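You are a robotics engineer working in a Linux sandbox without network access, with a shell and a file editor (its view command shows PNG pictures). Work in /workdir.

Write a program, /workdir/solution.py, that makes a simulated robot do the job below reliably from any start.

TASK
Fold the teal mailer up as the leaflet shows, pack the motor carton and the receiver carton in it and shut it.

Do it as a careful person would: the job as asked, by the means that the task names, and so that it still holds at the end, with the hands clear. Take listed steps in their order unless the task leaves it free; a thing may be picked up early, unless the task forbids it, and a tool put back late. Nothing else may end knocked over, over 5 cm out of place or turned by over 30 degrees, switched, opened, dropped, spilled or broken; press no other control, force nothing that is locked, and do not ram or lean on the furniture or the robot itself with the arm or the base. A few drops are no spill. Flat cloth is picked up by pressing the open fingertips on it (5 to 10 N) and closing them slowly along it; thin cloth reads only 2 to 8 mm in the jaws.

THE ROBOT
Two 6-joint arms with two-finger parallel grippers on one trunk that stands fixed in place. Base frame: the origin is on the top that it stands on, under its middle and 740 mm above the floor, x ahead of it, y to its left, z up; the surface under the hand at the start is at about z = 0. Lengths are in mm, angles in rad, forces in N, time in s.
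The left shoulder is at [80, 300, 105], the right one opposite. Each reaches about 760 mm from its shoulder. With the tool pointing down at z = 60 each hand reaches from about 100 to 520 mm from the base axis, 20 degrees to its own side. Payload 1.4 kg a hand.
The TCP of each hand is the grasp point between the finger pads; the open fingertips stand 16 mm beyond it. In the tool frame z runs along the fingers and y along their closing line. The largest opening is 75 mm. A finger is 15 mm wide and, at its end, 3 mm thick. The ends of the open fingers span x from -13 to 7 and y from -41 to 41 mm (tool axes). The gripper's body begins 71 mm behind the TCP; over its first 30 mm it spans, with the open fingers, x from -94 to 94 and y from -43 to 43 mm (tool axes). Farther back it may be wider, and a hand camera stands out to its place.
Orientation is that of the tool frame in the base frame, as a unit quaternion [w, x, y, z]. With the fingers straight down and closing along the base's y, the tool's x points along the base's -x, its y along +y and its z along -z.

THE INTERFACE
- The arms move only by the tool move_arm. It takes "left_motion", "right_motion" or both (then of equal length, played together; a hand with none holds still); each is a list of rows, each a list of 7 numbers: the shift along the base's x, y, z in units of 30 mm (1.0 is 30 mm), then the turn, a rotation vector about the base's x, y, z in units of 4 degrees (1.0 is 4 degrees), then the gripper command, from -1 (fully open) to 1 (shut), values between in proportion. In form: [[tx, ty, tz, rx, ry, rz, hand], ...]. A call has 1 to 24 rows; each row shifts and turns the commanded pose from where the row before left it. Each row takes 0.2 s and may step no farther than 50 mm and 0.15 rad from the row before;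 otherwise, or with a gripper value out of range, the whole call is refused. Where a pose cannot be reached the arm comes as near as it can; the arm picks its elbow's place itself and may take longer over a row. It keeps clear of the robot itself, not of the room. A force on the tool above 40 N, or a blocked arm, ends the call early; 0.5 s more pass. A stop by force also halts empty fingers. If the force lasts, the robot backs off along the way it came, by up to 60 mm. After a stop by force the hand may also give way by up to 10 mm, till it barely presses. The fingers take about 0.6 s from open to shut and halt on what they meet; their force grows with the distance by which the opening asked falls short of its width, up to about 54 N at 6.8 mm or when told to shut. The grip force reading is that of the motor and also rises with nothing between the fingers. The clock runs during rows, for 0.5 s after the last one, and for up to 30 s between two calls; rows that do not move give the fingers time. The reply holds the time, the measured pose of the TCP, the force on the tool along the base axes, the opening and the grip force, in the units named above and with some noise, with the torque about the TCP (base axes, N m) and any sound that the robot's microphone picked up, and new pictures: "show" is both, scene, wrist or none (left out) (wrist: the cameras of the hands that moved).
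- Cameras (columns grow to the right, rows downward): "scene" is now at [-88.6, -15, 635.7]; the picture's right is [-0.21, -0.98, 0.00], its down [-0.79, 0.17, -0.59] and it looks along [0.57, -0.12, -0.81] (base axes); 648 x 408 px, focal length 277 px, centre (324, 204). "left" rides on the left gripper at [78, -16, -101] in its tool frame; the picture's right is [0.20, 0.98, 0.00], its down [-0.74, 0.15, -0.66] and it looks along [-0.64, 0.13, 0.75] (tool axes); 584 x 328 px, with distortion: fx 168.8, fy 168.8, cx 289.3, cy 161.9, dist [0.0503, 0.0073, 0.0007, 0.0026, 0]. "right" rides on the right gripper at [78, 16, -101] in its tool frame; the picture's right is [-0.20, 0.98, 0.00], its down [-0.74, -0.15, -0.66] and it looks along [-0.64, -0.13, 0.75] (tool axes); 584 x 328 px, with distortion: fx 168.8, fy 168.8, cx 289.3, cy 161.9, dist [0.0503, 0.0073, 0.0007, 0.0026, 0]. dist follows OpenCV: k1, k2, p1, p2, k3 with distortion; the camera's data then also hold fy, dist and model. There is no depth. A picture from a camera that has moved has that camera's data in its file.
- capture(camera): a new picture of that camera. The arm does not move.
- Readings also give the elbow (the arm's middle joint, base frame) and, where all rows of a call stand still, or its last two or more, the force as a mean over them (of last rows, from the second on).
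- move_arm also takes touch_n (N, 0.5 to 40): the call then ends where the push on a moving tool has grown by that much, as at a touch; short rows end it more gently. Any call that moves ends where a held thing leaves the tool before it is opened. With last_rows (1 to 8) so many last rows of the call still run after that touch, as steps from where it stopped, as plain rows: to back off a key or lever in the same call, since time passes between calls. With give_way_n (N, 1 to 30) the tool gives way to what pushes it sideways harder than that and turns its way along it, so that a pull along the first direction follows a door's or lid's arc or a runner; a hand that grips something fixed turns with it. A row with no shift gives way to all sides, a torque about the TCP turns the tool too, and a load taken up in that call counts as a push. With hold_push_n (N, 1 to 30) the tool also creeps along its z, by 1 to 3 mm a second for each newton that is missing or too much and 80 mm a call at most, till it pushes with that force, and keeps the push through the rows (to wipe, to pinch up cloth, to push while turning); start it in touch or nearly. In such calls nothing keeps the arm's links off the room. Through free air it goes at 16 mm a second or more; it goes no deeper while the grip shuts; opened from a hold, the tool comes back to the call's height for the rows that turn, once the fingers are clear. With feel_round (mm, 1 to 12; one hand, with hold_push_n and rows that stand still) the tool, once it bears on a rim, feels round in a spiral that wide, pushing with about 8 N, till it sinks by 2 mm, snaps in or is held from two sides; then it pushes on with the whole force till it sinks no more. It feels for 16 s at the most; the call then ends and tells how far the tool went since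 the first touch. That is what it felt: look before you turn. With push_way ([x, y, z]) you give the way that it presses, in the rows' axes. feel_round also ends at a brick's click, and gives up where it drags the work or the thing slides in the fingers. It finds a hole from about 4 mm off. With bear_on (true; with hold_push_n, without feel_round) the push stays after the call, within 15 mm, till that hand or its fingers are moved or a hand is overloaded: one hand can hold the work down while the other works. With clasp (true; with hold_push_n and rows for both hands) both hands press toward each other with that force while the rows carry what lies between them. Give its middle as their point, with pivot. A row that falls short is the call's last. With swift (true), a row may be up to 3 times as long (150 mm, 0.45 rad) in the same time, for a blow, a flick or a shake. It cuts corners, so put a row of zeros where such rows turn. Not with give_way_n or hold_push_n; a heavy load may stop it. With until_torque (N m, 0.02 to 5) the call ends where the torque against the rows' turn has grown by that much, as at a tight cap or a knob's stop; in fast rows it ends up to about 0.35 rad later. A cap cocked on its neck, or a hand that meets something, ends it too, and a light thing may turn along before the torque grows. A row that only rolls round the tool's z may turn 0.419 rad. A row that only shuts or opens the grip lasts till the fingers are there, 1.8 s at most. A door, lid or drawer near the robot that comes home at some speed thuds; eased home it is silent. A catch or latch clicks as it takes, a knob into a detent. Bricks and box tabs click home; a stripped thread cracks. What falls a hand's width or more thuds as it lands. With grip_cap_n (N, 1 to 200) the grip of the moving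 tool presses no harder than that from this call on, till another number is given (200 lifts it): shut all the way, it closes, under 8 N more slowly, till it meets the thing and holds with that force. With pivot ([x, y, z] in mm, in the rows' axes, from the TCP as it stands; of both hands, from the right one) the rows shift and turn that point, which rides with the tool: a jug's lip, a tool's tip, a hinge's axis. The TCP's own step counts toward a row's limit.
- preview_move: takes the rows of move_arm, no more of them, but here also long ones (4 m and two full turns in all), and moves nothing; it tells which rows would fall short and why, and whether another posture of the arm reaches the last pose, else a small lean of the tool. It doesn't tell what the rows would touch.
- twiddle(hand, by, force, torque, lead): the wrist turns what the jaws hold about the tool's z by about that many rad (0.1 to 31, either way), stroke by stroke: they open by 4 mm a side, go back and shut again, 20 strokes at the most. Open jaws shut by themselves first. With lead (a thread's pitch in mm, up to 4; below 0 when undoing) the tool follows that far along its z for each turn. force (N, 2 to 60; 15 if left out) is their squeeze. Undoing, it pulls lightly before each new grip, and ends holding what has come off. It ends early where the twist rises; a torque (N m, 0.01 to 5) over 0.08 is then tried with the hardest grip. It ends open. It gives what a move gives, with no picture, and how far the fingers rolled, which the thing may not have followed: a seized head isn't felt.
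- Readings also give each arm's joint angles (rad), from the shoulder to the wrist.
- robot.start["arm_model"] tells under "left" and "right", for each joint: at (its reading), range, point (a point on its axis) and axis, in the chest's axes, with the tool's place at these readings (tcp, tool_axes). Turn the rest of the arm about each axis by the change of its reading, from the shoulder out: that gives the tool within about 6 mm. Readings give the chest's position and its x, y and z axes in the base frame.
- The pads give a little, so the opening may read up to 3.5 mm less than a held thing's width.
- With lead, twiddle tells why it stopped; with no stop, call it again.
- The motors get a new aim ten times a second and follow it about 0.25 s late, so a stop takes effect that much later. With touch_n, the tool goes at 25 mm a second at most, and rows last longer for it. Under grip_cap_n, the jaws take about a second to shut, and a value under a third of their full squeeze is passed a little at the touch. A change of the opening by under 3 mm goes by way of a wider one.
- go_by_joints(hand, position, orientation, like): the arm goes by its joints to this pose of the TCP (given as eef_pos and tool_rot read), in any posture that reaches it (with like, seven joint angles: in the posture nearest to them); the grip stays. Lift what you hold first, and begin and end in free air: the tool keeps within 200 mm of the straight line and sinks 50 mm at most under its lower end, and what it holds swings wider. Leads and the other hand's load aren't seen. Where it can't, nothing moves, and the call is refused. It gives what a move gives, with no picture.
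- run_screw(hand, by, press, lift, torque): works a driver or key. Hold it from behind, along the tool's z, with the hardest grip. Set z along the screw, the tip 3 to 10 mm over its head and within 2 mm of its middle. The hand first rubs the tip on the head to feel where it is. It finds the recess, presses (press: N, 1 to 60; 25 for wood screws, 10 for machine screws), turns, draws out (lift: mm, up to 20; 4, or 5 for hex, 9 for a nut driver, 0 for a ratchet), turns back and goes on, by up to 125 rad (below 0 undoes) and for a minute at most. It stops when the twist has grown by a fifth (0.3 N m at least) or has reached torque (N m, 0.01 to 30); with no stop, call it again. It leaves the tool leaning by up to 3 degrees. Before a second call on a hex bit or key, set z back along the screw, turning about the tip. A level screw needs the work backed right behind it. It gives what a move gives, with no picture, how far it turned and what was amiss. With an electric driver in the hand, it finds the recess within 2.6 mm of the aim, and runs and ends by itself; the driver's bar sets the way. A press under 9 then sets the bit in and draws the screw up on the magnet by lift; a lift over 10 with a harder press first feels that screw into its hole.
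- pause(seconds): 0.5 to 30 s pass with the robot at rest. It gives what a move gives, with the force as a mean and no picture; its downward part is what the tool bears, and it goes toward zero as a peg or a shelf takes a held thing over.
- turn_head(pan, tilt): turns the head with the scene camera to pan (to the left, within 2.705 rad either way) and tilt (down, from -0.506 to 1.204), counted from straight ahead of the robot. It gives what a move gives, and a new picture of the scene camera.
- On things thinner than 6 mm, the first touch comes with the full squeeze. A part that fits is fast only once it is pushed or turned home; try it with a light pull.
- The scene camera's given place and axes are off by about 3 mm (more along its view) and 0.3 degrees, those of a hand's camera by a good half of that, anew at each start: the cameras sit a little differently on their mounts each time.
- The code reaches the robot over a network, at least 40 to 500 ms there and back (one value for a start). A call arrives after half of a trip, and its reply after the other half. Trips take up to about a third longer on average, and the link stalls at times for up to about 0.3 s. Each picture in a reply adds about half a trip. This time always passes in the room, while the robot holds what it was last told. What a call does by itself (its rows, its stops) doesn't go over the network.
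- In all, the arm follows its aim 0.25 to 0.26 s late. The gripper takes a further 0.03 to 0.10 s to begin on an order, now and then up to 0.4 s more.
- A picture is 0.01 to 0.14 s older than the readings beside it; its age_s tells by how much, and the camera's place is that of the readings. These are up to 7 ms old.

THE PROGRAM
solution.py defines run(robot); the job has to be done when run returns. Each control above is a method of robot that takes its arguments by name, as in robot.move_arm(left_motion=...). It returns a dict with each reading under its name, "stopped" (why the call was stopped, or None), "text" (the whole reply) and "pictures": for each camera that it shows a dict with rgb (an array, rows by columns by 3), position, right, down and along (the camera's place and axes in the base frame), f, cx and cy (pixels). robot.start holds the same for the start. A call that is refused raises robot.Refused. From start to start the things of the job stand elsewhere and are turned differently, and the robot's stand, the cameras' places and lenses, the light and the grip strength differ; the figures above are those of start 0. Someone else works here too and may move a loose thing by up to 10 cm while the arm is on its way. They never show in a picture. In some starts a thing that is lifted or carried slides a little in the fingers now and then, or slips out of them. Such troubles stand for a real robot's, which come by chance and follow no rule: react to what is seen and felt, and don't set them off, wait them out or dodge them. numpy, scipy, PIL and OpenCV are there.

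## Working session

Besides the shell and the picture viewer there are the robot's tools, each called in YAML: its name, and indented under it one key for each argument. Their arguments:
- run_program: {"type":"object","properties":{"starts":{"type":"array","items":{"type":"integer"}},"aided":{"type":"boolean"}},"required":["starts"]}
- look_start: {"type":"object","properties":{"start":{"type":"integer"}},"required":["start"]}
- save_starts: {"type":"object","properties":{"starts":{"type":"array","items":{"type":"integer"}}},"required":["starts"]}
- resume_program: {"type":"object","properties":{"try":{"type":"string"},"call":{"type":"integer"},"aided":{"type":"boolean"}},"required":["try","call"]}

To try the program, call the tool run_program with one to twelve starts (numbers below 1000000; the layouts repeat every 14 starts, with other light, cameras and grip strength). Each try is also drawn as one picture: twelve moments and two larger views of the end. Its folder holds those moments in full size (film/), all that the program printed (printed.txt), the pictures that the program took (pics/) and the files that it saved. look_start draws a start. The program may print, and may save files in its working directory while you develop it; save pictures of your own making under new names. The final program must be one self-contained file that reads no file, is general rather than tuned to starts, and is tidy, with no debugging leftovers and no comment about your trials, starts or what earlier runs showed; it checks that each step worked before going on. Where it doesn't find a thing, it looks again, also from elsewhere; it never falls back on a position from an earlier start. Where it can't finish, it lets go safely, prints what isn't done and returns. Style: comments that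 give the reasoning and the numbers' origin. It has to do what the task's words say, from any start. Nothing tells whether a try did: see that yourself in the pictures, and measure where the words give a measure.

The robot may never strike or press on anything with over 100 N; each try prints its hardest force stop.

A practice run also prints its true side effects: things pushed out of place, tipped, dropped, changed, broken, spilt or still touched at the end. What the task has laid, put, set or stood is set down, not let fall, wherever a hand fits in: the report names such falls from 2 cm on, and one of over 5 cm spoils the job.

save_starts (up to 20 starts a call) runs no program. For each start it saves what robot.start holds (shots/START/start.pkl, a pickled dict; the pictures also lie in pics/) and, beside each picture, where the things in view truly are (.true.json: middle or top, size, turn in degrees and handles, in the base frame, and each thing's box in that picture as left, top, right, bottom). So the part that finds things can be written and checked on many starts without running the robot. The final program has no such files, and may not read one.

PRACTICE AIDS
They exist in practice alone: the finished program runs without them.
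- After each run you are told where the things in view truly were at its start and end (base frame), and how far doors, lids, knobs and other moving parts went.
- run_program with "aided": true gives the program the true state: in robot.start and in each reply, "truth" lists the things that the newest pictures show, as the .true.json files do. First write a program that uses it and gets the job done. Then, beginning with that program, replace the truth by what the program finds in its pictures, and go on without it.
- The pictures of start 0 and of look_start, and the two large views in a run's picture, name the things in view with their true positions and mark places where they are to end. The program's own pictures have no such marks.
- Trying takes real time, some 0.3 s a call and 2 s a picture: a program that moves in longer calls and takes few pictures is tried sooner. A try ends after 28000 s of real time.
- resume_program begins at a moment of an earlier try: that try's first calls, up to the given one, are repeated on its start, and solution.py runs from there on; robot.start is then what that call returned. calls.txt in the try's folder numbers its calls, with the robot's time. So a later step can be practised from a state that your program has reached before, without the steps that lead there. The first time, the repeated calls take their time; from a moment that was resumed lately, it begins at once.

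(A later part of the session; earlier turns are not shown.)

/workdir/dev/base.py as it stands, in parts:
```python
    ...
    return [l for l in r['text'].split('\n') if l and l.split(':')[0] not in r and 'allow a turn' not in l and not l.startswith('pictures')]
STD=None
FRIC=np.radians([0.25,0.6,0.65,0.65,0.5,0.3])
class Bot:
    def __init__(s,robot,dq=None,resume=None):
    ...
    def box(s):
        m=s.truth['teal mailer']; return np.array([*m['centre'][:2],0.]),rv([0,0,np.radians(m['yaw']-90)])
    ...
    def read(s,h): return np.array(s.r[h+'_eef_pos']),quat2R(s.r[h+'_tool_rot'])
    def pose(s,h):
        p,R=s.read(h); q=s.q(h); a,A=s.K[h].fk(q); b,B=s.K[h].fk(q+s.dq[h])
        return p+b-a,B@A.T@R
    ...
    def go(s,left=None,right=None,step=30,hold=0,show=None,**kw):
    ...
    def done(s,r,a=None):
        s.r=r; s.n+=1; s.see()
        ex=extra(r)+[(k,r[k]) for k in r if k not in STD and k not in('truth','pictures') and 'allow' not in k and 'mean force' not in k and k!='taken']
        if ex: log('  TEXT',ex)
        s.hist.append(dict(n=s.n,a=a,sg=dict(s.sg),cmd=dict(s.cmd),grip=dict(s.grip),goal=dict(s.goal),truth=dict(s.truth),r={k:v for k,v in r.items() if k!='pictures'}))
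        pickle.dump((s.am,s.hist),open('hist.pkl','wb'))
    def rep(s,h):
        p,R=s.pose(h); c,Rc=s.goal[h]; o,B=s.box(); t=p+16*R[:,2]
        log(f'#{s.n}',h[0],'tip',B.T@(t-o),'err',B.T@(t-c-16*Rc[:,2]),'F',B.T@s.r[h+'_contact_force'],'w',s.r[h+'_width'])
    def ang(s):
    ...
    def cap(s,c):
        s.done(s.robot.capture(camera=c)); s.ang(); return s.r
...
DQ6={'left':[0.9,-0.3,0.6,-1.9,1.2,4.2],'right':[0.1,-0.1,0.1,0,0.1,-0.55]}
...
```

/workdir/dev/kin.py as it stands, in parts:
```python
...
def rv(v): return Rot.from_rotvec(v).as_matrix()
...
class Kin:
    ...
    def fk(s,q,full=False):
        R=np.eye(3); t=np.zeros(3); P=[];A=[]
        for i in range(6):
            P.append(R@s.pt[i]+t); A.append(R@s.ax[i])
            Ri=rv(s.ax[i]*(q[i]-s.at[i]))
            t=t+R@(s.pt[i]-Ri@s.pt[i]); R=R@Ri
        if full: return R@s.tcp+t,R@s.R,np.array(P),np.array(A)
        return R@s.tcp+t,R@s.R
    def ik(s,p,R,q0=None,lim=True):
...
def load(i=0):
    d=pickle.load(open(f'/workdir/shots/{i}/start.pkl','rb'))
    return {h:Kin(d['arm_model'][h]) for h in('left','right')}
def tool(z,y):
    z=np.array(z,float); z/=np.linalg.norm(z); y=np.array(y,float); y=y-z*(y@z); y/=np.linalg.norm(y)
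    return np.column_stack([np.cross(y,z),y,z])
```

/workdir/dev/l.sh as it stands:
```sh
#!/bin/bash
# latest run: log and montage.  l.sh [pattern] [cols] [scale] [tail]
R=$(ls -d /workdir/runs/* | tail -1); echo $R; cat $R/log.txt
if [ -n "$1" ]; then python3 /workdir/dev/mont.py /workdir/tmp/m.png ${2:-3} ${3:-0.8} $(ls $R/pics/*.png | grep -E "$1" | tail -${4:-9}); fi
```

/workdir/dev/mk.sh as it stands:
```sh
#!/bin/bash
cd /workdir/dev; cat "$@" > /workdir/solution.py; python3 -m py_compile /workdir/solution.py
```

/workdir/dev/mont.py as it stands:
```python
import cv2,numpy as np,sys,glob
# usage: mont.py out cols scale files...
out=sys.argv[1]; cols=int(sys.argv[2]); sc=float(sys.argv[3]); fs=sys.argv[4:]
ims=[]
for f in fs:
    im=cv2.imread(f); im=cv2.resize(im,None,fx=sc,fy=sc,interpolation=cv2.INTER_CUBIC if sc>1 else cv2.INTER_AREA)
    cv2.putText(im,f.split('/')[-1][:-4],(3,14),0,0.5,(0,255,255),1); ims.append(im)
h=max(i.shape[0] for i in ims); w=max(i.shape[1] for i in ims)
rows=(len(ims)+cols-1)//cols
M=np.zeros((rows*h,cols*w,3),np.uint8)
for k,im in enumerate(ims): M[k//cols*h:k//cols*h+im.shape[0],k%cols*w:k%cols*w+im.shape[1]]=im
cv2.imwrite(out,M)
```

resume_program:
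  try: "012_start6"
  call: 22
  aided: true

```text
start 6: the program ran to its end; ended at 64 s after 9 calls; force stops 0; side effects: spares box is still touched; spares box left front ear is still touched; picture: runs/013_start6/film.png
truly, at the start (base frame, mm): teal mailer middle [261.0, -83.0, 2.0], turned 99.0 degrees; motor carton middle [277.0, -357.0, 10.0], turned -53.0 degrees; teal mailer inside top [257.0, -84.0, 3.0], turned 99.0 degrees; receiver carton middle [250.0, 218.0, 9.0], turned -4.0 degrees; teal mailer left inner wall middle [288.0, -262.0, 2.0], turned to -0.0 degrees (shut 90.0, open 0.0); teal mailer left front ear middle [353.0, -171.0, 2.0], turned to -0.0 degrees (shut 90.0, open 0.0); teal mailer left wall top middle [283.0, -229.0, 2.0], turned to -0.0 degrees (shut 90.0, open 0.0); teal mailer left outer wall middle [278.0, -196.0, 2.0], turned to -0.0 degrees (shut 90.0, open 0.0); teal mailer left back ear middle [199.0, -195.0, 2.0], turned to 0.0 degrees (shut 90.0, open 0.0); teal mailer front wall middle [339.0, -71.0, 2.0], turned to 0.0 degrees (shut 90.0, open 0.0); teal mailer right inner wall middle [233.0, 96.0, 2.0], turned to -0.0 degrees (shut 90.0, open 0.0); teal mailer right front ear middle [322.0, 29.0, 2.0], turned to -0.0 degrees (shut 90.0, open 0.0); teal mailer right wall top middle [238.0, 63.0, 2.0], turned to -0.0 degrees (shut 90.0, open 0.0); teal mailer left lid wing middle [120.0, -200.0, 2.0], turned to 0.0 degrees (shut 90.0, open 0.0); teal mailer back wall middle [182.0, -95.0, 2.0], turned to -0.0 degrees (shut 90.0, open 0.0); teal mailer right outer wall middle [243.0, 30.0, 2.0], turned to -0.0 degrees (shut 90.0, open 0.0)
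truly, at the end (base frame, mm): teal mailer middle [313.0, -89.0, 2.0], turned 97.0 degrees; motor carton middle [277.0, -357.0, 10.0], turned -53.0 degrees; teal mailer inside top [309.0, -90.0, 3.0], turned 97.0 degrees; receiver carton middle [250.0, 218.0, 9.0], turned -4.0 degrees; teal mailer left front ear middle [402.0, -180.0, 9.0], turned to 11.4 degrees (shut 90.0, open 0.0); teal mailer right outer wall middle [300.0, 24.0, 2.0], turned to 0.0 degrees (shut 90.0, open 0.0); teal mailer right back ear middle [224.0, 2.0, 2.0], turned to 0.0 degrees (shut 90.0, open 0.0); teal mailer back wall middle [234.0, -99.0, 2.0], turned to 0.0 degrees (shut 90.0, open 0.0); teal mailer right front ear middle [379.0, 21.0, 5.0], turned to 0.0 degrees (shut 90.0, open 0.0); teal mailer right wall top middle [296.0, 58.0, 2.0], turned to 0.0 degrees (shut 90.0, open 0.0); teal mailer front wall middle [392.0, -80.0, 5.0], turned to 6.3 degrees (shut 90.0, open 0.0); teal mailer left outer wall middle [327.0, -202.0, 2.0], turned to 0.1 degrees (shut 90.0, open 0.0); teal mailer left wall top middle [331.0, -236.0, 2.0], turned to 0.2 degrees (shut 90.0, open 0.0); teal mailer right inner wall middle [292.0, 90.0, 2.0], turned to 0.0 degrees (shut 90.0, open 0.0); teal mailer left inner wall middle [335.0, -269.0, 2.0], turned to -0.0 degrees (shut 90.0, open 0.0); teal mailer right lid wing middle [146.0, -15.0, 2.0], turned to 0.0 degrees (shut 90.0, open 0.0)
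truly, parts that move: teal mailer left inner wall turns from 90 (shut) to 0 (open) degrees: -0 at the start, -0 to -0 on the way, -0 at the end; teal mailer left front ear turns from 90 (shut) to 0 (open) degrees: -0 at the start, -0 to 11.4 on the way, 11.4 at the end; teal mailer left wall top turns from 90 (shut) to 0 (open) degrees: -0 at the start, -0 to 0.2 on the way, 0.2 at the end; teal mailer left outer wall turns from 90 (shut) to 0 (open) degrees: -0 at the start, -0 to 0.2 on the way, 0.1 at the end; teal mailer left back ear turns from 90 (shut) to 0 (open) degrees: 0 at the start, 0 to 0 on the way, 0 at the end; teal mailer front wall turns from 90 (shut) to 0 (open) degrees: 0 at the start, 0 to 6.3 on the way, 6.3 at the end; teal mailer right inner wall turns from 90 (shut) to 0 (open) degrees: -0 at the start, -0 to -0 on the way, 0 at the end; teal mailer right front ear turns from 90 (shut) to 0 (open) degrees: -0 at the start, -0 to -0 on the way, 0 at the end
```

```bash
cd /workdir; dev/l.sh . 3 0.9 3
```

```text
/workdir/runs/013_start6
#23 r tip [ 108.8 -150.1   40.5] err [-1.2 -0.1  0.5] F [-6.3  5.   0. ] w 0.0
#24 r tip [ 123.7 -150.2  -13.9] err [-1.3 -0.2  0.1] F [-3.5  0.9  1.7] w 0.0
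#25 r tip [  99.5 -134.2  -17.6] err [-2.5  0.8 -3.6] F [ 3.  -2.1 -1.9] w 0.0
#26 r tip [ 104.9 -101.6  -17.4] err [ 4.9 -6.6 -3.4] F [ 4.1 -6.1 -1.2] w 0.0
     [313.0, -89.0, 2.0] 97.0 0 
#27 r tip [111.8 -83.6 -11.7] err [ 12.8 -11.7  -3.7] F [ 5.1 -5.7 -1.1] w 0.0
     [314.0, -89.0, 2.0] 97.0 0 Rfe=2
#28 r tip [112.2 -80.1  -7.5] err [ 13.2 -15.2  -7.5] F [ 5.4 -5.1 -1.5] w 0.0
     [314.0, -89.0, 2.0] 97.0 0 front=2 Rfe=5
#29 r tip [111.4 -79.3   0.4] err [ 14.4 -14.3  -9.6] F [ 4.4 -4.7 -3.1] w 0.0
     [313.0, -89.0, 2.0] 97.0 0 front=6 Rfe=11
     [313.0, -89.0, 2.0] 97.0 0 front=6 Rfe=11
     [313.0, -89.0, 2.0] 97.0 0 front=6 Rfe=11
```

View /workdir/tmp/m.png

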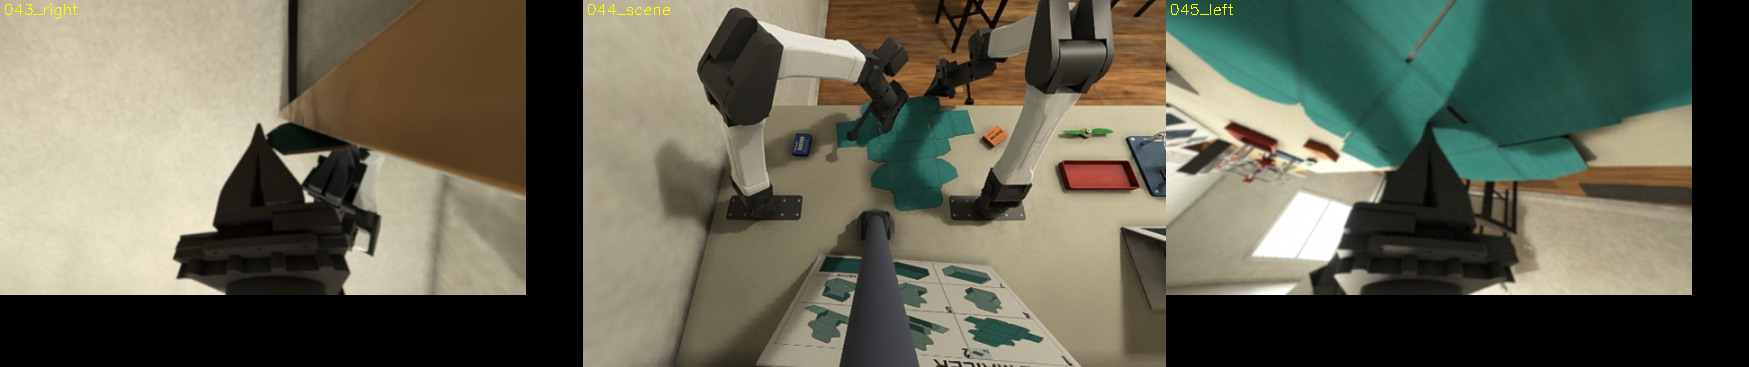

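```bash
cd /workdir/dev; cat > e3.py <<'E'
def run(robot):
    b=Bot(robot,DQ6,('013_start6',31))
    o,B=b.box(); P=lambda x,y,z:o+B@[x,y,z]; T=lambda z,y:B@tool(z,y)
    def arc(th,y=-30,r=45,off=5):
        a=np.radians(th); return P(49+r*np.cos(a)+off*np.sin(a),y,1.5+r*np.sin(a)-off*np.cos(a))
    b.go(right=(P(108,-75,15),None),step=4,hold=2,show='scene')
    b.go(right=(P(100,-75,30),None),step=4,hold=2,show='scene')
    b.go(right=(P(85,-70,42),None),step=4,hold=2,show='scene')
    b.go(right=(P(135,-75,42),None),step=10,hold=2,show='both')
    a=np.radians(40); R=T([-0.15,np.sin(a),-np.cos(a)],[-1,0,0])
    b.go(right=(P(135,-30,40),R),step=20)
    b.go(right=(P(125,-30,8),R),step=10,show='wrist')
    for th in (30,60,90):
        b.go(right=[(arc(t),R) for t in range(15,th+1,15)],step=6,hold=2,show='both')
        b.go(right=[(arc(t),R) for t in range(th-15,14,-15)]+[(P(125,-30,8),R)],step=10,hold=2,show='both')
E
./mk.sh kin.py base.py e3.py
```

```text
(no output)
```

resume_program:
  try: "013_start6"
  call: 31
  aided: true

```text
start 6: the program ran to its end; ended at 103 s after 12 calls; force stops 0; side effects: spares box is still touched; picture: runs/014_start6/film.png
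truly, at the start (base frame, mm): teal mailer middle [261.0, -83.0, 2.0], turned 99.0 degrees; motor carton middle [277.0, -357.0, 10.0], turned -53.0 degrees; teal mailer inside top [257.0, -84.0, 3.0], turned 99.0 degrees; receiver carton middle [250.0, 218.0, 9.0], turned -4.0 degrees; teal mailer left inner wall middle [288.0, -262.0, 2.0], turned to -0.0 degrees (shut 90.0, open 0.0); teal mailer left front ear middle [353.0, -171.0, 2.0], turned to -0.0 degrees (shut 90.0, open 0.0); teal mailer left wall top middle [283.0, -229.0, 2.0], turned to -0.0 degrees (shut 90.0, open 0.0); teal mailer left outer wall middle [278.0, -196.0, 2.0], turned to -0.0 degrees (shut 90.0, open 0.0); teal mailer left back ear middle [199.0, -195.0, 2.0], turned to 0.0 degrees (shut 90.0, open 0.0); teal mailer front wall middle [339.0, -71.0, 2.0], turned to 0.0 degrees (shut 90.0, open 0.0); teal mailer right inner wall middle [233.0, 96.0, 2.0], turned to -0.0 degrees (shut 90.0, open 0.0); teal mailer right front ear middle [322.0, 29.0, 2.0], turned to -0.0 degrees (shut 90.0, open 0.0); teal mailer right wall top middle [238.0, 63.0, 2.0], turned to -0.0 degrees (shut 90.0, open 0.0); teal mailer left lid wing middle [120.0, -200.0, 2.0], turned to 0.0 degrees (shut 90.0, open 0.0); teal mailer back wall middle [182.0, -95.0, 2.0], turned to -0.0 degrees (shut 90.0, open 0.0); teal mailer right outer wall middle [243.0, 30.0, 2.0], turned to -0.0 degrees (shut 90.0, open 0.0)
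truly, at the end (base frame, mm): teal mailer middle [312.0, -91.0, 2.0], turned 95.0 degrees; motor carton middle [277.0, -357.0, 10.0], turned -53.0 degrees; teal mailer inside top [308.0, -92.0, 3.0], turned 95.0 degrees; receiver carton middle [250.0, 218.0, 9.0], turned -4.0 degrees; teal mailer right outer wall middle [301.0, 22.0, 2.0], turned to 0.0 degrees (shut 90.0, open 0.0); teal mailer front wall middle [391.0, -84.0, 2.0], turned to 0.1 degrees (shut 90.0, open 0.0); teal mailer left front ear middle [399.0, -185.0, 2.0], turned to 0.1 degrees (shut 90.0, open 0.0); teal mailer right back ear middle [225.0, 2.0, 2.0], turned to 0.0 degrees (shut 90.0, open 0.0); teal mailer back wall middle [233.0, -99.0, 2.0], turned to 0.0 degrees (shut 90.0, open 0.0); teal mailer right front ear middle [380.0, 17.0, 2.0], turned to 0.0 degrees (shut 90.0, open 0.0); teal mailer right wall top middle [298.0, 56.0, 2.0], turned to 0.0 degrees (shut 90.0, open 0.0); teal mailer right inner wall middle [295.0, 89.0, 2.0], turned to -0.0 degrees (shut 90.0, open 0.0); teal mailer left outer wall middle [323.0, -205.0, 2.0], turned to -0.0 degrees (shut 90.0, open 0.0); teal mailer right lid wing middle [147.0, -13.0, 2.0], turned to 0.0 degrees (shut 90.0, open 0.0); teal mailer lid middle [155.0, -106.0, 2.0], turned to -0.0 degrees (shut 90.0, open 0.0); teal mailer left back ear middle [244.0, -200.0, 2.0], turned to 0.0 degrees (shut 90.0, open 0.0)
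truly, parts that move: teal mailer left inner wall turns from 90 (shut) to 0 (open) degrees: -0 at the start, -0 to -0 on the way, -0 at the end; teal mailer left front ear turns from 90 (shut) to 0 (open) degrees: -0 at the start, -0 to 11.3 on the way, 0.1 at the end; teal mailer left wall top turns from 90 (shut) to 0 (open) degrees: -0 at the start, -0 to 0.2 on the way, 0.2 at the end; teal mailer left outer wall turns from 90 (shut) to 0 (open) degrees: -0 at the start, -0 to 0.2 on the way, -0 at the end; teal mailer left back ear turns from 90 (shut) to 0 (open) degrees: 0 at the start, 0 to 0 on the way, 0 at the end; teal mailer front wall turns from 90 (shut) to 0 (open) degrees: 0 at the start, 0 to 6.3 on the way, 0.1 at the end; teal mailer right inner wall turns from 90 (shut) to 0 (open) degrees: -0 at the start, -0 to -0 on the way, -0 at the end; teal mailer right front ear turns from 90 (shut) to 0 (open) degrees: -0 at the start, -0 to -0 on the way, 0 at the end
```

```bash
cd /workdir; dev/l.sh . 3 0.8 6
```

```text
/workdir/runs/014_start6
#32 r tip [107.7 -76.5  14.4] err [-0.3 -1.5 -0.6] F [-2.8  1.2  0.6] w 0.0
     [313.0, -89.0, 2.0] 97.0 0 front=1
#33 r tip [103.1 -76.3  25.4] err [ 3.1 -1.3 -4.6] F [ 6.7 -2.8 -1.6] w 0.0
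     [313.0, -89.0, 2.0] 97.0 0 front=1
#34 r tip [ 87.5 -70.5  37. ] err [ 2.4 -1.5 -5. ] F [ 3.3 -0.8 -0.8] w 0.0
     [313.0, -90.0, 2.0] 97.0 0 front=1
#35 r tip [134.7 -75.4  41.9] err [-0.4 -1.4 -0.1] F [-3.4  2.2  0. ] w 0.0
     [313.0, -90.0, 2.0] 97.0 0 front=1
#36 r tip [133.6 -28.2  40.7] err [-1.5  0.8  0.7] F [-8.6 -1.3 -1.2] w 0.0
#37 r tip [123.8 -29.    3. ] err [-1.4  0.  -5. ] F [ 5.4 -0.4 -1.2] w 0.0
     [313.0, -90.0, 2.0] 97.0 0 front=1
#38 r tip [ 94.3 -26.9  18.2] err [ 2.1 -0.3 -1.4] F [ 1.3 -0.6 -1.5] w 0.0
     [312.0, -91.0, 2.0] 96.0 0 front=1
#39 r tip [126.9 -27.1   8.5] err [ 0.2 -1.2  0.5] F [-4.2  0.  -0.7] w 0.0
     [312.0, -91.0, 2.0] 96.0 0 
#40 r tip [ 75.1 -27.7  33.6] err [-2.4 -0.9 -4.4] F [ 4.9 -0.5 -0.5] w 0.0
     [312.0, -91.0, 2.0] 96.0 0 front=1
#41 r tip [128.  -29.    8.6] err [ 1.2 -3.   0.6] F [-3.5  1.1 -1.4] w 0.0
     [312.0, -91.0, 2.0] 96.0 0 
#42 r tip [ 55.6 -26.6  43.2] err [-0.5 -0.4 -3.3] F [ 1.4 -0.3 -1.7] w 0.0
     [312.0, -91.0, 2.0] 95.0 0 front=1
#43 r tip [127.8 -23.4   7.6] err [ 0.7  0.4 -0.4] F [-4.6  1.   0.1] w 0.0
     [312.0, -91.0, 2.0] 95.0 0 
```

View /workdir/tmp/m.png

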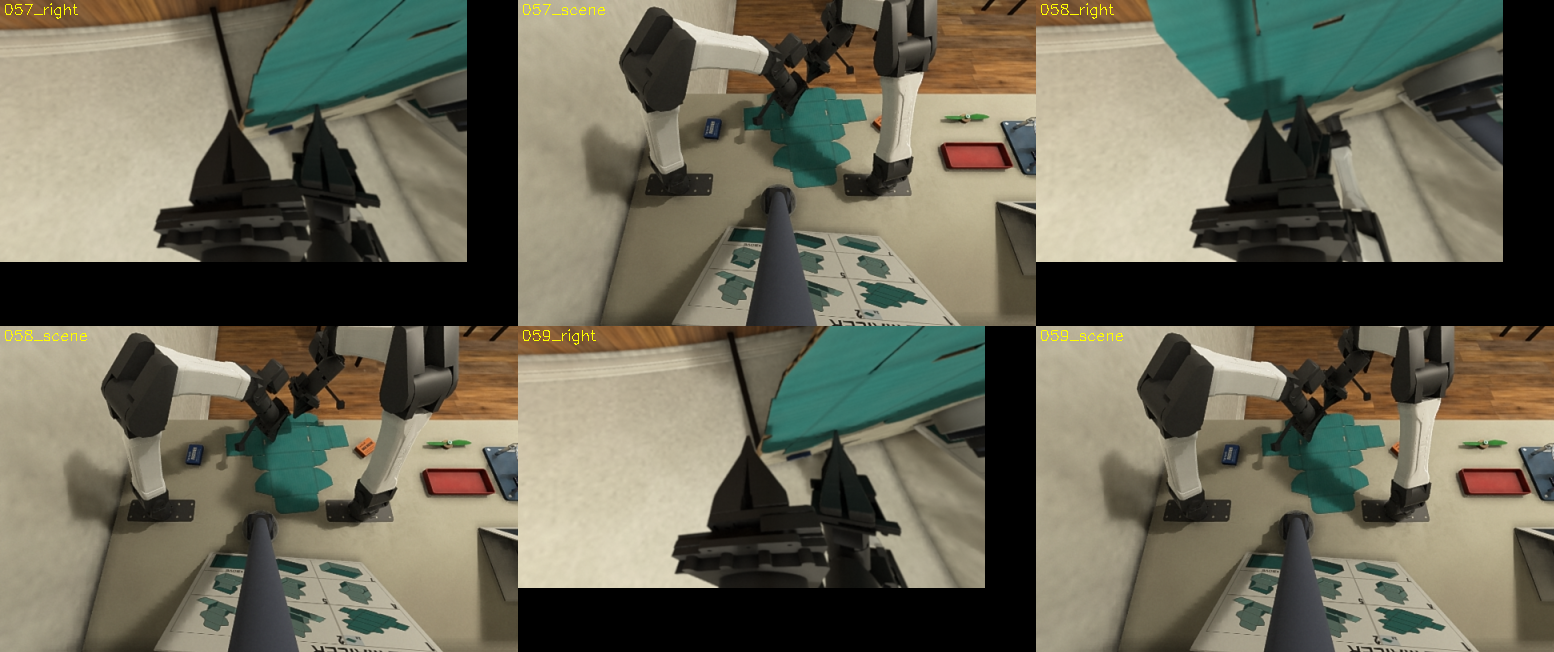

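```bash
cd /workdir/dev; cat > e3.py <<'E'
def run(robot):
    b=Bot(robot,DQ6,('012_start6',22))
    o,B=b.box(); P=lambda x,y,z:o+B@[x,y,z]; T=lambda z,y:B@tool(z,y)
    a=np.radians(62); R=T([0.1,np.sin(a),-np.cos(a)],[0,1,0])
    b.go(right=(P(110,-150,40),R))
    b.go(right=(P(110,-150,-8),R),step=10,hold=1)
    b.go(right=(P(92,-135,-8),R),step=10,hold=1)
    b.go(right=(P(92,-105,-8),R),step=5,hold=1)
    b.go(right=(P(92,-85,0),R),step=5,hold=1,show='wrist')
    b.go(right=(P(92,-65,5),R),step=5,hold=1,show='wrist')
    def arc(th,y=-60,r=43,off=6):
        a=np.radians(th); return P(49+r*np.cos(a)+off*np.sin(a),y,1.5+r*np.sin(a)-off*np.cos(a))
    b.go(right=(arc(30),R),step=5,hold=2,show='wrist')
    b.go(right=(arc(45),R),step=5,hold=2,show='wrist')
    b.go(right=[(arc(30),R),(arc(12),R)],step=5,hold=2,show='wrist')
    b.cap('scene');b.cap('left')
E
./mk.sh kin.py base.py e3.py
```

```text
(no output)
```

resume_program:
  try: "012_start6"
  call: 22
  aided: true

```text
start 6: the program ran to its end; ended at 68 s after 11 calls; force stops 0; side effects: spares box is still touched; spares box left front ear is still touched; picture: runs/015_start6/film.png
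truly, at the start (base frame, mm): teal mailer middle [261.0, -83.0, 2.0], turned 99.0 degrees; motor carton middle [277.0, -357.0, 10.0], turned -53.0 degrees; teal mailer inside top [257.0, -84.0, 3.0], turned 99.0 degrees; receiver carton middle [250.0, 218.0, 9.0], turned -4.0 degrees; teal mailer left inner wall middle [288.0, -262.0, 2.0], turned to -0.0 degrees (shut 90.0, open 0.0); teal mailer left front ear middle [353.0, -171.0, 2.0], turned to -0.0 degrees (shut 90.0, open 0.0); teal mailer left wall top middle [283.0, -229.0, 2.0], turned to -0.0 degrees (shut 90.0, open 0.0); teal mailer left outer wall middle [278.0, -196.0, 2.0], turned to -0.0 degrees (shut 90.0, open 0.0); teal mailer left back ear middle [199.0, -195.0, 2.0], turned to 0.0 degrees (shut 90.0, open 0.0); teal mailer front wall middle [339.0, -71.0, 2.0], turned to 0.0 degrees (shut 90.0, open 0.0); teal mailer right inner wall middle [233.0, 96.0, 2.0], turned to -0.0 degrees (shut 90.0, open 0.0); teal mailer right front ear middle [322.0, 29.0, 2.0], turned to -0.0 degrees (shut 90.0, open 0.0); teal mailer right wall top middle [238.0, 63.0, 2.0], turned to -0.0 degrees (shut 90.0, open 0.0); teal mailer left lid wing middle [120.0, -200.0, 2.0], turned to 0.0 degrees (shut 90.0, open 0.0); teal mailer back wall middle [182.0, -95.0, 2.0], turned to -0.0 degrees (shut 90.0, open 0.0); teal mailer right outer wall middle [243.0, 30.0, 2.0], turned to -0.0 degrees (shut 90.0, open 0.0)
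truly, at the end (base frame, mm): teal mailer middle [317.0, -88.0, 2.0], turned 100.0 degrees; motor carton middle [277.0, -357.0, 10.0], turned -53.0 degrees; teal mailer inside top [313.0, -88.0, 3.0], turned 100.0 degrees; receiver carton middle [250.0, 218.0, 9.0], turned -4.0 degrees; teal mailer left front ear middle [409.0, -168.0, 19.0], turned to 47.2 degrees (shut 90.0, open 0.0); teal mailer right outer wall middle [298.0, 25.0, 2.0], turned to 0.9 degrees (shut 90.0, open 0.0); teal mailer right back ear middle [223.0, -1.0, 2.0], turned to 1.4 degrees (shut 90.0, open 0.0); teal mailer front wall middle [395.0, -74.0, 4.0], turned to 4.4 degrees (shut 90.0, open 0.0); teal mailer left outer wall middle [337.0, -200.0, 2.0], turned to 0.0 degrees (shut 90.0, open 0.0); teal mailer back wall middle [239.0, -101.0, 2.0], turned to 0.0 degrees (shut 90.0, open 0.0); teal mailer right front ear middle [377.0, 25.0, 4.0], turned to 1.4 degrees (shut 90.0, open 0.0); teal mailer right wall top middle [292.0, 58.0, 2.0], turned to 0.0 degrees (shut 90.0, open 0.0); teal mailer left wall top middle [343.0, -233.0, 2.0], turned to 0.2 degrees (shut 90.0, open 0.0); teal mailer left inner wall middle [348.0, -266.0, 2.0], turned to -0.0 degrees (shut 90.0, open 0.0); teal mailer right inner wall middle [286.0, 90.0, 3.0], turned to 0.0 degrees (shut 90.0, open 0.0); teal mailer right lid wing middle [146.0, -22.0, 2.0], turned to 1.4 degrees (shut 90.0, open 0.0)
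truly, parts that move: teal mailer left inner wall turns from 90 (shut) to 0 (open) degrees: -0 at the start, -0 to -0 on the way, -0 at the end; teal mailer left front ear turns from 90 (shut) to 0 (open) degrees: -0 at the start, -0 to 47.2 on the way, 47.2 at the end; teal mailer left wall top turns from 90 (shut) to 0 (open) degrees: -0 at the start, -0 to 0.2 on the way, 0.2 at the end; teal mailer left outer wall turns from 90 (shut) to 0 (open) degrees: -0 at the start, -0 to 0.2 on the way, 0 at the end; teal mailer left back ear turns from 90 (shut) to 0 (open) degrees: 0 at the start, 0 to 0 on the way, 0 at the end; teal mailer front wall turns from 90 (shut) to 0 (open) degrees: 0 at the start, 0 to 9.6 on the way, 4.4 at the end; teal mailer right inner wall turns from 90 (shut) to 0 (open) degrees: -0 at the start, -0 to -0 on the way, 0 at the end; teal mailer right front ear turns from 90 (shut) to 0 (open) degrees: -0 at the start, -0 to 1.7 on the way, 1.4 at the end
```

```bash
cd /workdir; dev/l.sh . 3 0.8 6
```

```text
/workdir/runs/015_start6
#23 r tip [ 110.1 -150.3   41.3] err [ 0.1 -0.3  1.3] F [-1.6  0.9  0.8] w 0.0
#24 r tip [ 106.9 -150.4   -7.8] err [-3.1 -0.4  0.2] F [0.5 0.1 2.1] w 0.0
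#25 r tip [  89.4 -134.2  -12.1] err [-2.6  0.8 -4.1] F [ 3.1 -1.6 -1.5] w 0.0
#26 r tip [  89.7 -106.8  -13.6] err [-2.3 -1.8 -5.6] F [ 2.5 -4.1 -2.5] w 0.0
#27 r tip [ 93.  -90.1  -6.1] err [ 2.  -5.2 -6.1] F [ 3.9 -5.1 -2.1] w 0.0
     [314.0, -89.0, 2.0] 97.0 0 front=1 Rfe=26
#28 r tip [ 90.7 -74.6  -2.9] err [ 1.8 -8.3 -7.9] F [ 4.8 -6.1 -1.4] w 0.0
     [315.0, -89.0, 2.0] 98.0 0 front=2 Rfe=45
#29 r tip [ 89.6 -73.5   2.5] err [  4.4 -12.4 -15.3] F [ 4.7 -6.7 -3.5] w 0.0
     [316.0, -89.0, 2.0] 98.0 0 front=7 Rfe=47
#30 r tip [ 89.9 -73.5  11.5] err [  9.2 -12.3 -16.2] F [ 5.4 -5.2 -4.7] w 0.0
     [315.0, -89.0, 5.0] 98.0 3 front=10 Rfe=45 Lbe=3 Lfe=2 Lwing=2 Lout=3
#31 r tip [ 90.8 -74.7  -1.7] err [ 5.9 -9.6 -6.3] F [-2.6 -0.9 -0.3] w 0.0
     [317.0, -88.0, 2.0] 100.0 0 front=4 Rfe=47 Lbe=1 Lfe=1 Lwing=1 Lout=1
     [317.0, -88.0, 2.0] 100.0 0 front=4 Rfe=47 Lbe=1 Lfe=1 Lwing=1 Lout=1
     [317.0, -88.0, 2.0] 100.0 0 front=4 Rfe=47 Lbe=1 Lfe=1 Lwing=1 Lout=1
```

View /workdir/tmp/m.png

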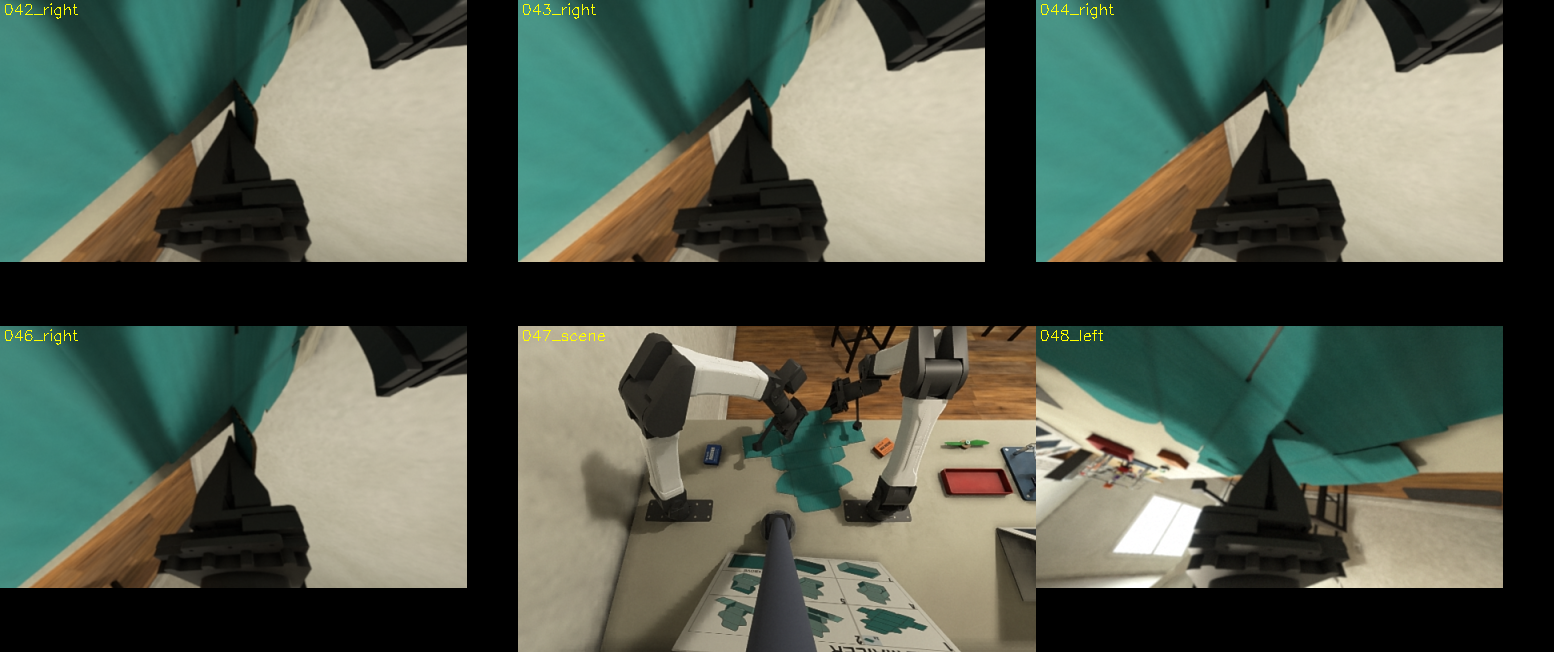

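```bash
cd /workdir/dev; python3 - <<'E'
s=open('base.py').read()
s=s.replace("""'F',B.T@s.r[h+'_contact_force'],""","""'F',B.T@s.force(h),""")
s=s.replace("""    def rep(s,h):""","""    def force(s,h):
        q=s.q(h); qm,_=s.K[h].ik(*s.read(h),q,False); qc,_=s.K[h].ik(*s.cmd[h],q,False)
        p,R,P,A=s.K[h].fk(q,True); J=np.cross(A,p+14*R[:,2]-P)/1000
        tau=-KP*(qc-qm-s.sg[h]*FRIC); W=1/np.array([.3,.6,.6,.09,.07,.05])
        return np.linalg.lstsq(J*W[:,None],tau*W,rcond=None)[0]
    def rep(s,h):""")
s=s.replace("STD=None\n","STD=None\nKP=np.array([80,80,80,10,10,10.])\n",1)
open('base.py','w').write(s)
E
cat > e3.py <<'E'
def run(robot):
    b=Bot(robot,DQ6,('015_start6',31))
    o,B=b.box(); P=lambda x,y,z:o+B@[x,y,z]; T=lambda z,y:B@tool(z,y)
    a=np.radians(62); R=T([0.1,np.sin(a),-np.cos(a)],[0,1,0])
    b.go(right=(P(90,-140,5),R),step=10,hold=2,show='wrist')
    b.go(left=(P(30,40,25),None),step=10)
    o,B=b.box()
    b.go(left=(P(38,-10,25),T([0,-0.8,-1],[1,0.6,0])),step=10)
    b.go(left=(P(38,-20,-12),None),step=10)
    for y,z in ((-90,22),(-70,26),(-55,26),(-40,20)):
        b.go(right=[(P(85,-115,8),R),(P(85,y,z),R)],step=6,hold=2,show='wrist')
        b.go(right=[(P(85,-115,10),R),(P(85,-135,8),R)],step=10,hold=2,show='wrist')
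    b.done(robot.pause(seconds=10)); b.cap('right')
    b.cap('scene');b.cap('left')
E
./mk.sh kin.py base.py e3.py
```

```text
(no output)
```

resume_program:
  try: "015_start6"
  call: 31
  aided: true

```text
start 6: the program ran to its end; ended at 120 s after 16 calls; force stops 0; side effects: spares box is still touched; picture: runs/016_start6/film.png
truly, at the start (base frame, mm): teal mailer middle [261.0, -83.0, 2.0], turned 99.0 degrees; motor carton middle [277.0, -357.0, 10.0], turned -53.0 degrees; teal mailer inside top [257.0, -84.0, 3.0], turned 99.0 degrees; receiver carton middle [250.0, 218.0, 9.0], turned -4.0 degrees; teal mailer left inner wall middle [288.0, -262.0, 2.0], turned to -0.0 degrees (shut 90.0, open 0.0); teal mailer left front ear middle [353.0, -171.0, 2.0], turned to -0.0 degrees (shut 90.0, open 0.0); teal mailer left wall top middle [283.0, -229.0, 2.0], turned to -0.0 degrees (shut 90.0, open 0.0); teal mailer left outer wall middle [278.0, -196.0, 2.0], turned to -0.0 degrees (shut 90.0, open 0.0); teal mailer left back ear middle [199.0, -195.0, 2.0], turned to 0.0 degrees (shut 90.0, open 0.0); teal mailer front wall middle [339.0, -71.0, 2.0], turned to 0.0 degrees (shut 90.0, open 0.0); teal mailer right inner wall middle [233.0, 96.0, 2.0], turned to -0.0 degrees (shut 90.0, open 0.0); teal mailer right front ear middle [322.0, 29.0, 2.0], turned to -0.0 degrees (shut 90.0, open 0.0); teal mailer right wall top middle [238.0, 63.0, 2.0], turned to -0.0 degrees (shut 90.0, open 0.0); teal mailer left lid wing middle [120.0, -200.0, 2.0], turned to 0.0 degrees (shut 90.0, open 0.0); teal mailer back wall middle [182.0, -95.0, 2.0], turned to -0.0 degrees (shut 90.0, open 0.0); teal mailer right outer wall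 middle [243.0, 30.0, 2.0], turned to -0.0 degrees (shut 90.0, open 0.0)
truly, at the end (base frame, mm): teal mailer middle [323.0, -95.0, 2.0], turned 103.0 degrees; motor carton middle [277.0, -357.0, 10.0], turned -53.0 degrees; teal mailer inside top [319.0, -96.0, 3.0], turned 103.0 degrees; receiver carton middle [250.0, 218.0, 9.0], turned -4.0 degrees; teal mailer front wall middle [400.0, -77.0, 2.0], turned to 0.0 degrees (shut 90.0, open 0.0); teal mailer left front ear middle [417.0, -155.0, 23.0], turned to 91.7 degrees (shut 90.0, open 0.0); teal mailer left wall top middle [356.0, -239.0, 2.0], turned to 0.1 degrees (shut 90.0, open 0.0); teal mailer left inner wall middle [363.0, -271.0, 2.0], turned to -0.0 degrees (shut 90.0, open 0.0); teal mailer left outer wall middle [348.0, -206.0, 2.0], turned to 0.1 degrees (shut 90.0, open 0.0); teal mailer right front ear middle [376.0, 21.0, 2.0], turned to 1.3 degrees (shut 90.0, open 0.0); teal mailer back wall middle [245.0, -113.0, 2.0], turned to 0.0 degrees (shut 90.0, open 0.0); teal mailer right outer wall middle [297.0, 16.0, 2.0], turned to 0.0 degrees (shut 90.0, open 0.0); teal mailer left back ear middle [269.0, -211.0, 2.0], turned to 0.0 degrees (shut 90.0, open 0.0); teal mailer right wall top middle [290.0, 49.0, 2.0], turned to -0.0 degrees (shut 90.0, open 0.0); teal mailer right back ear middle [224.0, -14.0, 2.0], turned to 1.3 degrees (shut 90.0, open 0.0); teal mailer right inner wall middle [282.0, 81.0, 2.0], turned to -0.0 degrees (shut 90.0, open 0.0)
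truly, parts that move: teal mailer left inner wall turns from 90 (shut) to 0 (open) degrees: -0 at the start, -0 to -0 on the way, -0 at the end; teal mailer left front ear turns from 90 (shut) to 0 (open) degrees: -0 at the start, -0 to 167.3 on the way, 91.7 at the end; teal mailer left wall top turns from 90 (shut) to 0 (open) degrees: -0 at the start, -0 to 0.2 on the way, 0.1 at the end; teal mailer left outer wall turns from 90 (shut) to 0 (open) degrees: -0 at the start, -0 to 0.2 on the way, 0.1 at the end; teal mailer left back ear turns from 90 (shut) to 0 (open) degrees: 0 at the start, 0 to 0 on the way, 0 at the end; teal mailer front wall turns from 90 (shut) to 0 (open) degrees: 0 at the start, 0 to 9.6 on the way, 0 at the end; teal mailer right inner wall turns from 90 (shut) to 0 (open) degrees: -0 at the start, -0 to -0 on the way, -0 at the end; teal mailer right front ear turns from 90 (shut) to 0 (open) degrees: -0 at the start, -0 to 1.7 on the way, 1.3 at the end
```

```bash
cd /workdir; dev/l.sh . 3 0.8 6
```

```text
/workdir/runs/016_start6
#32 r tip [  89.2 -140.7    5.3] err [-0.8 -0.7  0.3] F [-0.  -0.4  0.2] w 0.0
     [317.0, -88.0, 2.0] 100.0 0 front=1 Rfe=25 Lbe=1 Lfe=1 Lwing=1 Lout=1
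#33 l tip [26.2 40.8 25.6] err [-2.8  0.6  0.6] F [-0.3 -0.1  0.1] w 0.0
#34 l tip [36.  -8.5 23.7] err [-2.   1.5 -1.3] F [-0.2  0.  -0.2] w 0.0
#35 l tip [ 39.5 -17.4   6.2] err [ 4.2 -4.6 18.2] F [-0.1  2.4  4.4] w 0.0
#36 r tip [ 83.4 -88.3  12. ] err [ -0.1  -6.3 -10. ] F [ 0.9 -2.  -0.2] w 0.0
     [322.0, -94.0, 2.0] 99.0 0 front=2 Rfe=50 Lbe=1 Lfe=1
#37 r tip [  84.5 -127.2    8.7] err [ 0.1 -0.2  0.7] F [ 0.1 -0.1  0. ] w 0.0
     [322.0, -94.0, 2.0] 99.0 0 front=1 Rfe=26 Lbe=1 Lfe=1
#38 r tip [ 85.2 -73.2  13.7] err [  2.9 -10.8 -12.3] F [ 0.8 -3.2 -0.5] w 0.0
     [322.0, -95.0, 2.0] 100.0 0 front=3 Rfe=115 Lbe=1 Lfe=1
#39 r tip [  82.4 -128.6    8.3] err [ 0.1 -1.2  0.3] F [-0.2 -0.6  0.4] w 0.0
     [322.0, -95.0, 2.0] 100.0 0 front=1 Rfe=60 Lbe=1 Lfe=1
#40 r tip [ 83.6 -52.6  19.6] err [ 3.1 -4.  -6.4] F [ 1.  -0.7 -0.5] w 0.0
     [323.0, -95.0, 2.0] 101.0 0 Rfe=150 Lbe=1 Lfe=1
#41 r tip [  80.5 -127.3   10.1] err [1.5 1.3 2.1] F [0.3 0.4 0.3] w 0.0
     [323.0, -95.0, 2.0] 101.0 0 Rfe=80 Lbe=1 Lfe=1
#42 r tip [ 79.7 -37.9  15. ] err [ 0.2 -1.4 -5. ] F [ 0.1 -0.2 -0.3] w 0.0
     [323.0, -95.0, 2.0] 103.0 0 Rfe=167 Lbe=1 Lfe=1
#43 r tip [  78.1 -132.2   10. ] err [ 3.6 -0.9  2. ] F [ 0.2 -0.3  0.7] w 0.0
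     [323.0, -95.0, 2.0] 103.0 0 Rfe=92 Lbe=1 Lfe=1
     [323.0, -95.0, 2.0] 103.0 0 Rfe=92 Lbe=1 Lfe=1
     [323.0, -95.0, 2.0] 103.0 0 Rfe=92 Lbe=1 Lfe=1
     [323.0, -95.0, 2.0] 103.0 0 Rfe=92 Lbe=1 Lfe=1
```

```bash
cd /workdir/dev; cat > e3.py <<'E'
def run(robot):
    b=Bot(robot,DQ6)
    out=[]
    def snap(n):
        r=b.cap('left'); c=r['pictures']['left']
        p,R=b.read('left'); p2,R2=b.pose('left'); dR=R2@R.T
        c=dict(c,position=p2+dR@(c['position']-p),right=dR@c['right'],down=dR@c['down'],along=dR@c['along'])
        out.append((n,c,b.pose('right'),r['right_width'])); pickle.dump(out,open('grip.pkl','wb'))
    Z=np.array([0.35,1,-0.25]); Z/=np.linalg.norm(Z)
    b.go(left=([400,90,190],tool([0.75,-0.45,-0.55],[0.5,0.85,0])),right=([330,-120,90],tool(Z,[0,0,1]),-1))
    b.go(left=([385,-20,170],tool([0.75,-0.45,-0.45],[0.5,0.85,0])),right=([290,60,60],tool(Z,[0,0,1]),-1))
    for g in (-1,1):
        for roll in (0,45,90):
            b.go(right=([290,60,60],rv(Z*np.radians(roll))@tool(Z,[0,0,1]),g),hold=3); snap((g,roll))
E
python3 - <<'E'
from kin import *
K=load(6)
Z=np.array([0.35,1,-0.25]); Z/=np.linalg.norm(Z)
for roll in(-90,-45,0,45,90):
    R=rv(Z*np.radians(roll))@tool(Z,[0,0,1]); print(roll,K['right'].ik(np.array([290,60,60])-16*R[:,2],R),R[:,0].round(2))
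R=tool([0.75,-0.45,-0.45],[0.5,0.85,0]); p=np.array([385,-20,170])-16*R[:,2]; print(K['left'].ik(p,R),p+R@[78,-16,-101],R@[-0.64,0.13,0.75])
E
```

```text
-90 (array([ 0.85780173,  0.10640619,  2.65145266, -0.93871912,  1.20506896,
       -0.09043926]), np.float64(0.0029107045263365105)) [-0.08 -0.22 -0.97]
-45 (array([ 0.74941846,  0.19344082,  2.62277332, -0.98495224,  1.10015811,
        0.66511872]), np.float64(0.0065967520207728765)) [-0.72  0.08 -0.69]
0 (array([ 0.69634344,  0.34067066,  2.64238136, -1.14426737,  1.04891471,
        1.43473915]), np.float64(7.91436433608693e-05)) [-0.94  0.33  0.  ]
45 (array([ 0.72249504,  0.49053539,  2.69482922, -1.35032657,  1.07411789,
        2.05949   ]), np.float64(26.33301823486389)) [-0.61  0.39  0.69]
90 (array([ 0.76977493,  0.65884733,  2.73523026, -1.53589   ,  1.10571735,
        2.05949   ]), np.float64(151.3263766041188)) [0.08 0.22 0.97]
(array([ 0.88140722, -0.05360336,  2.02643561,  0.09766508,  1.87277044,
        0.16496056]), np.float64(0.0022709873829548973)) [256.82268612  37.88562223 154.22562375] [ 0.89093019 -0.37998539  0.22550941]
```

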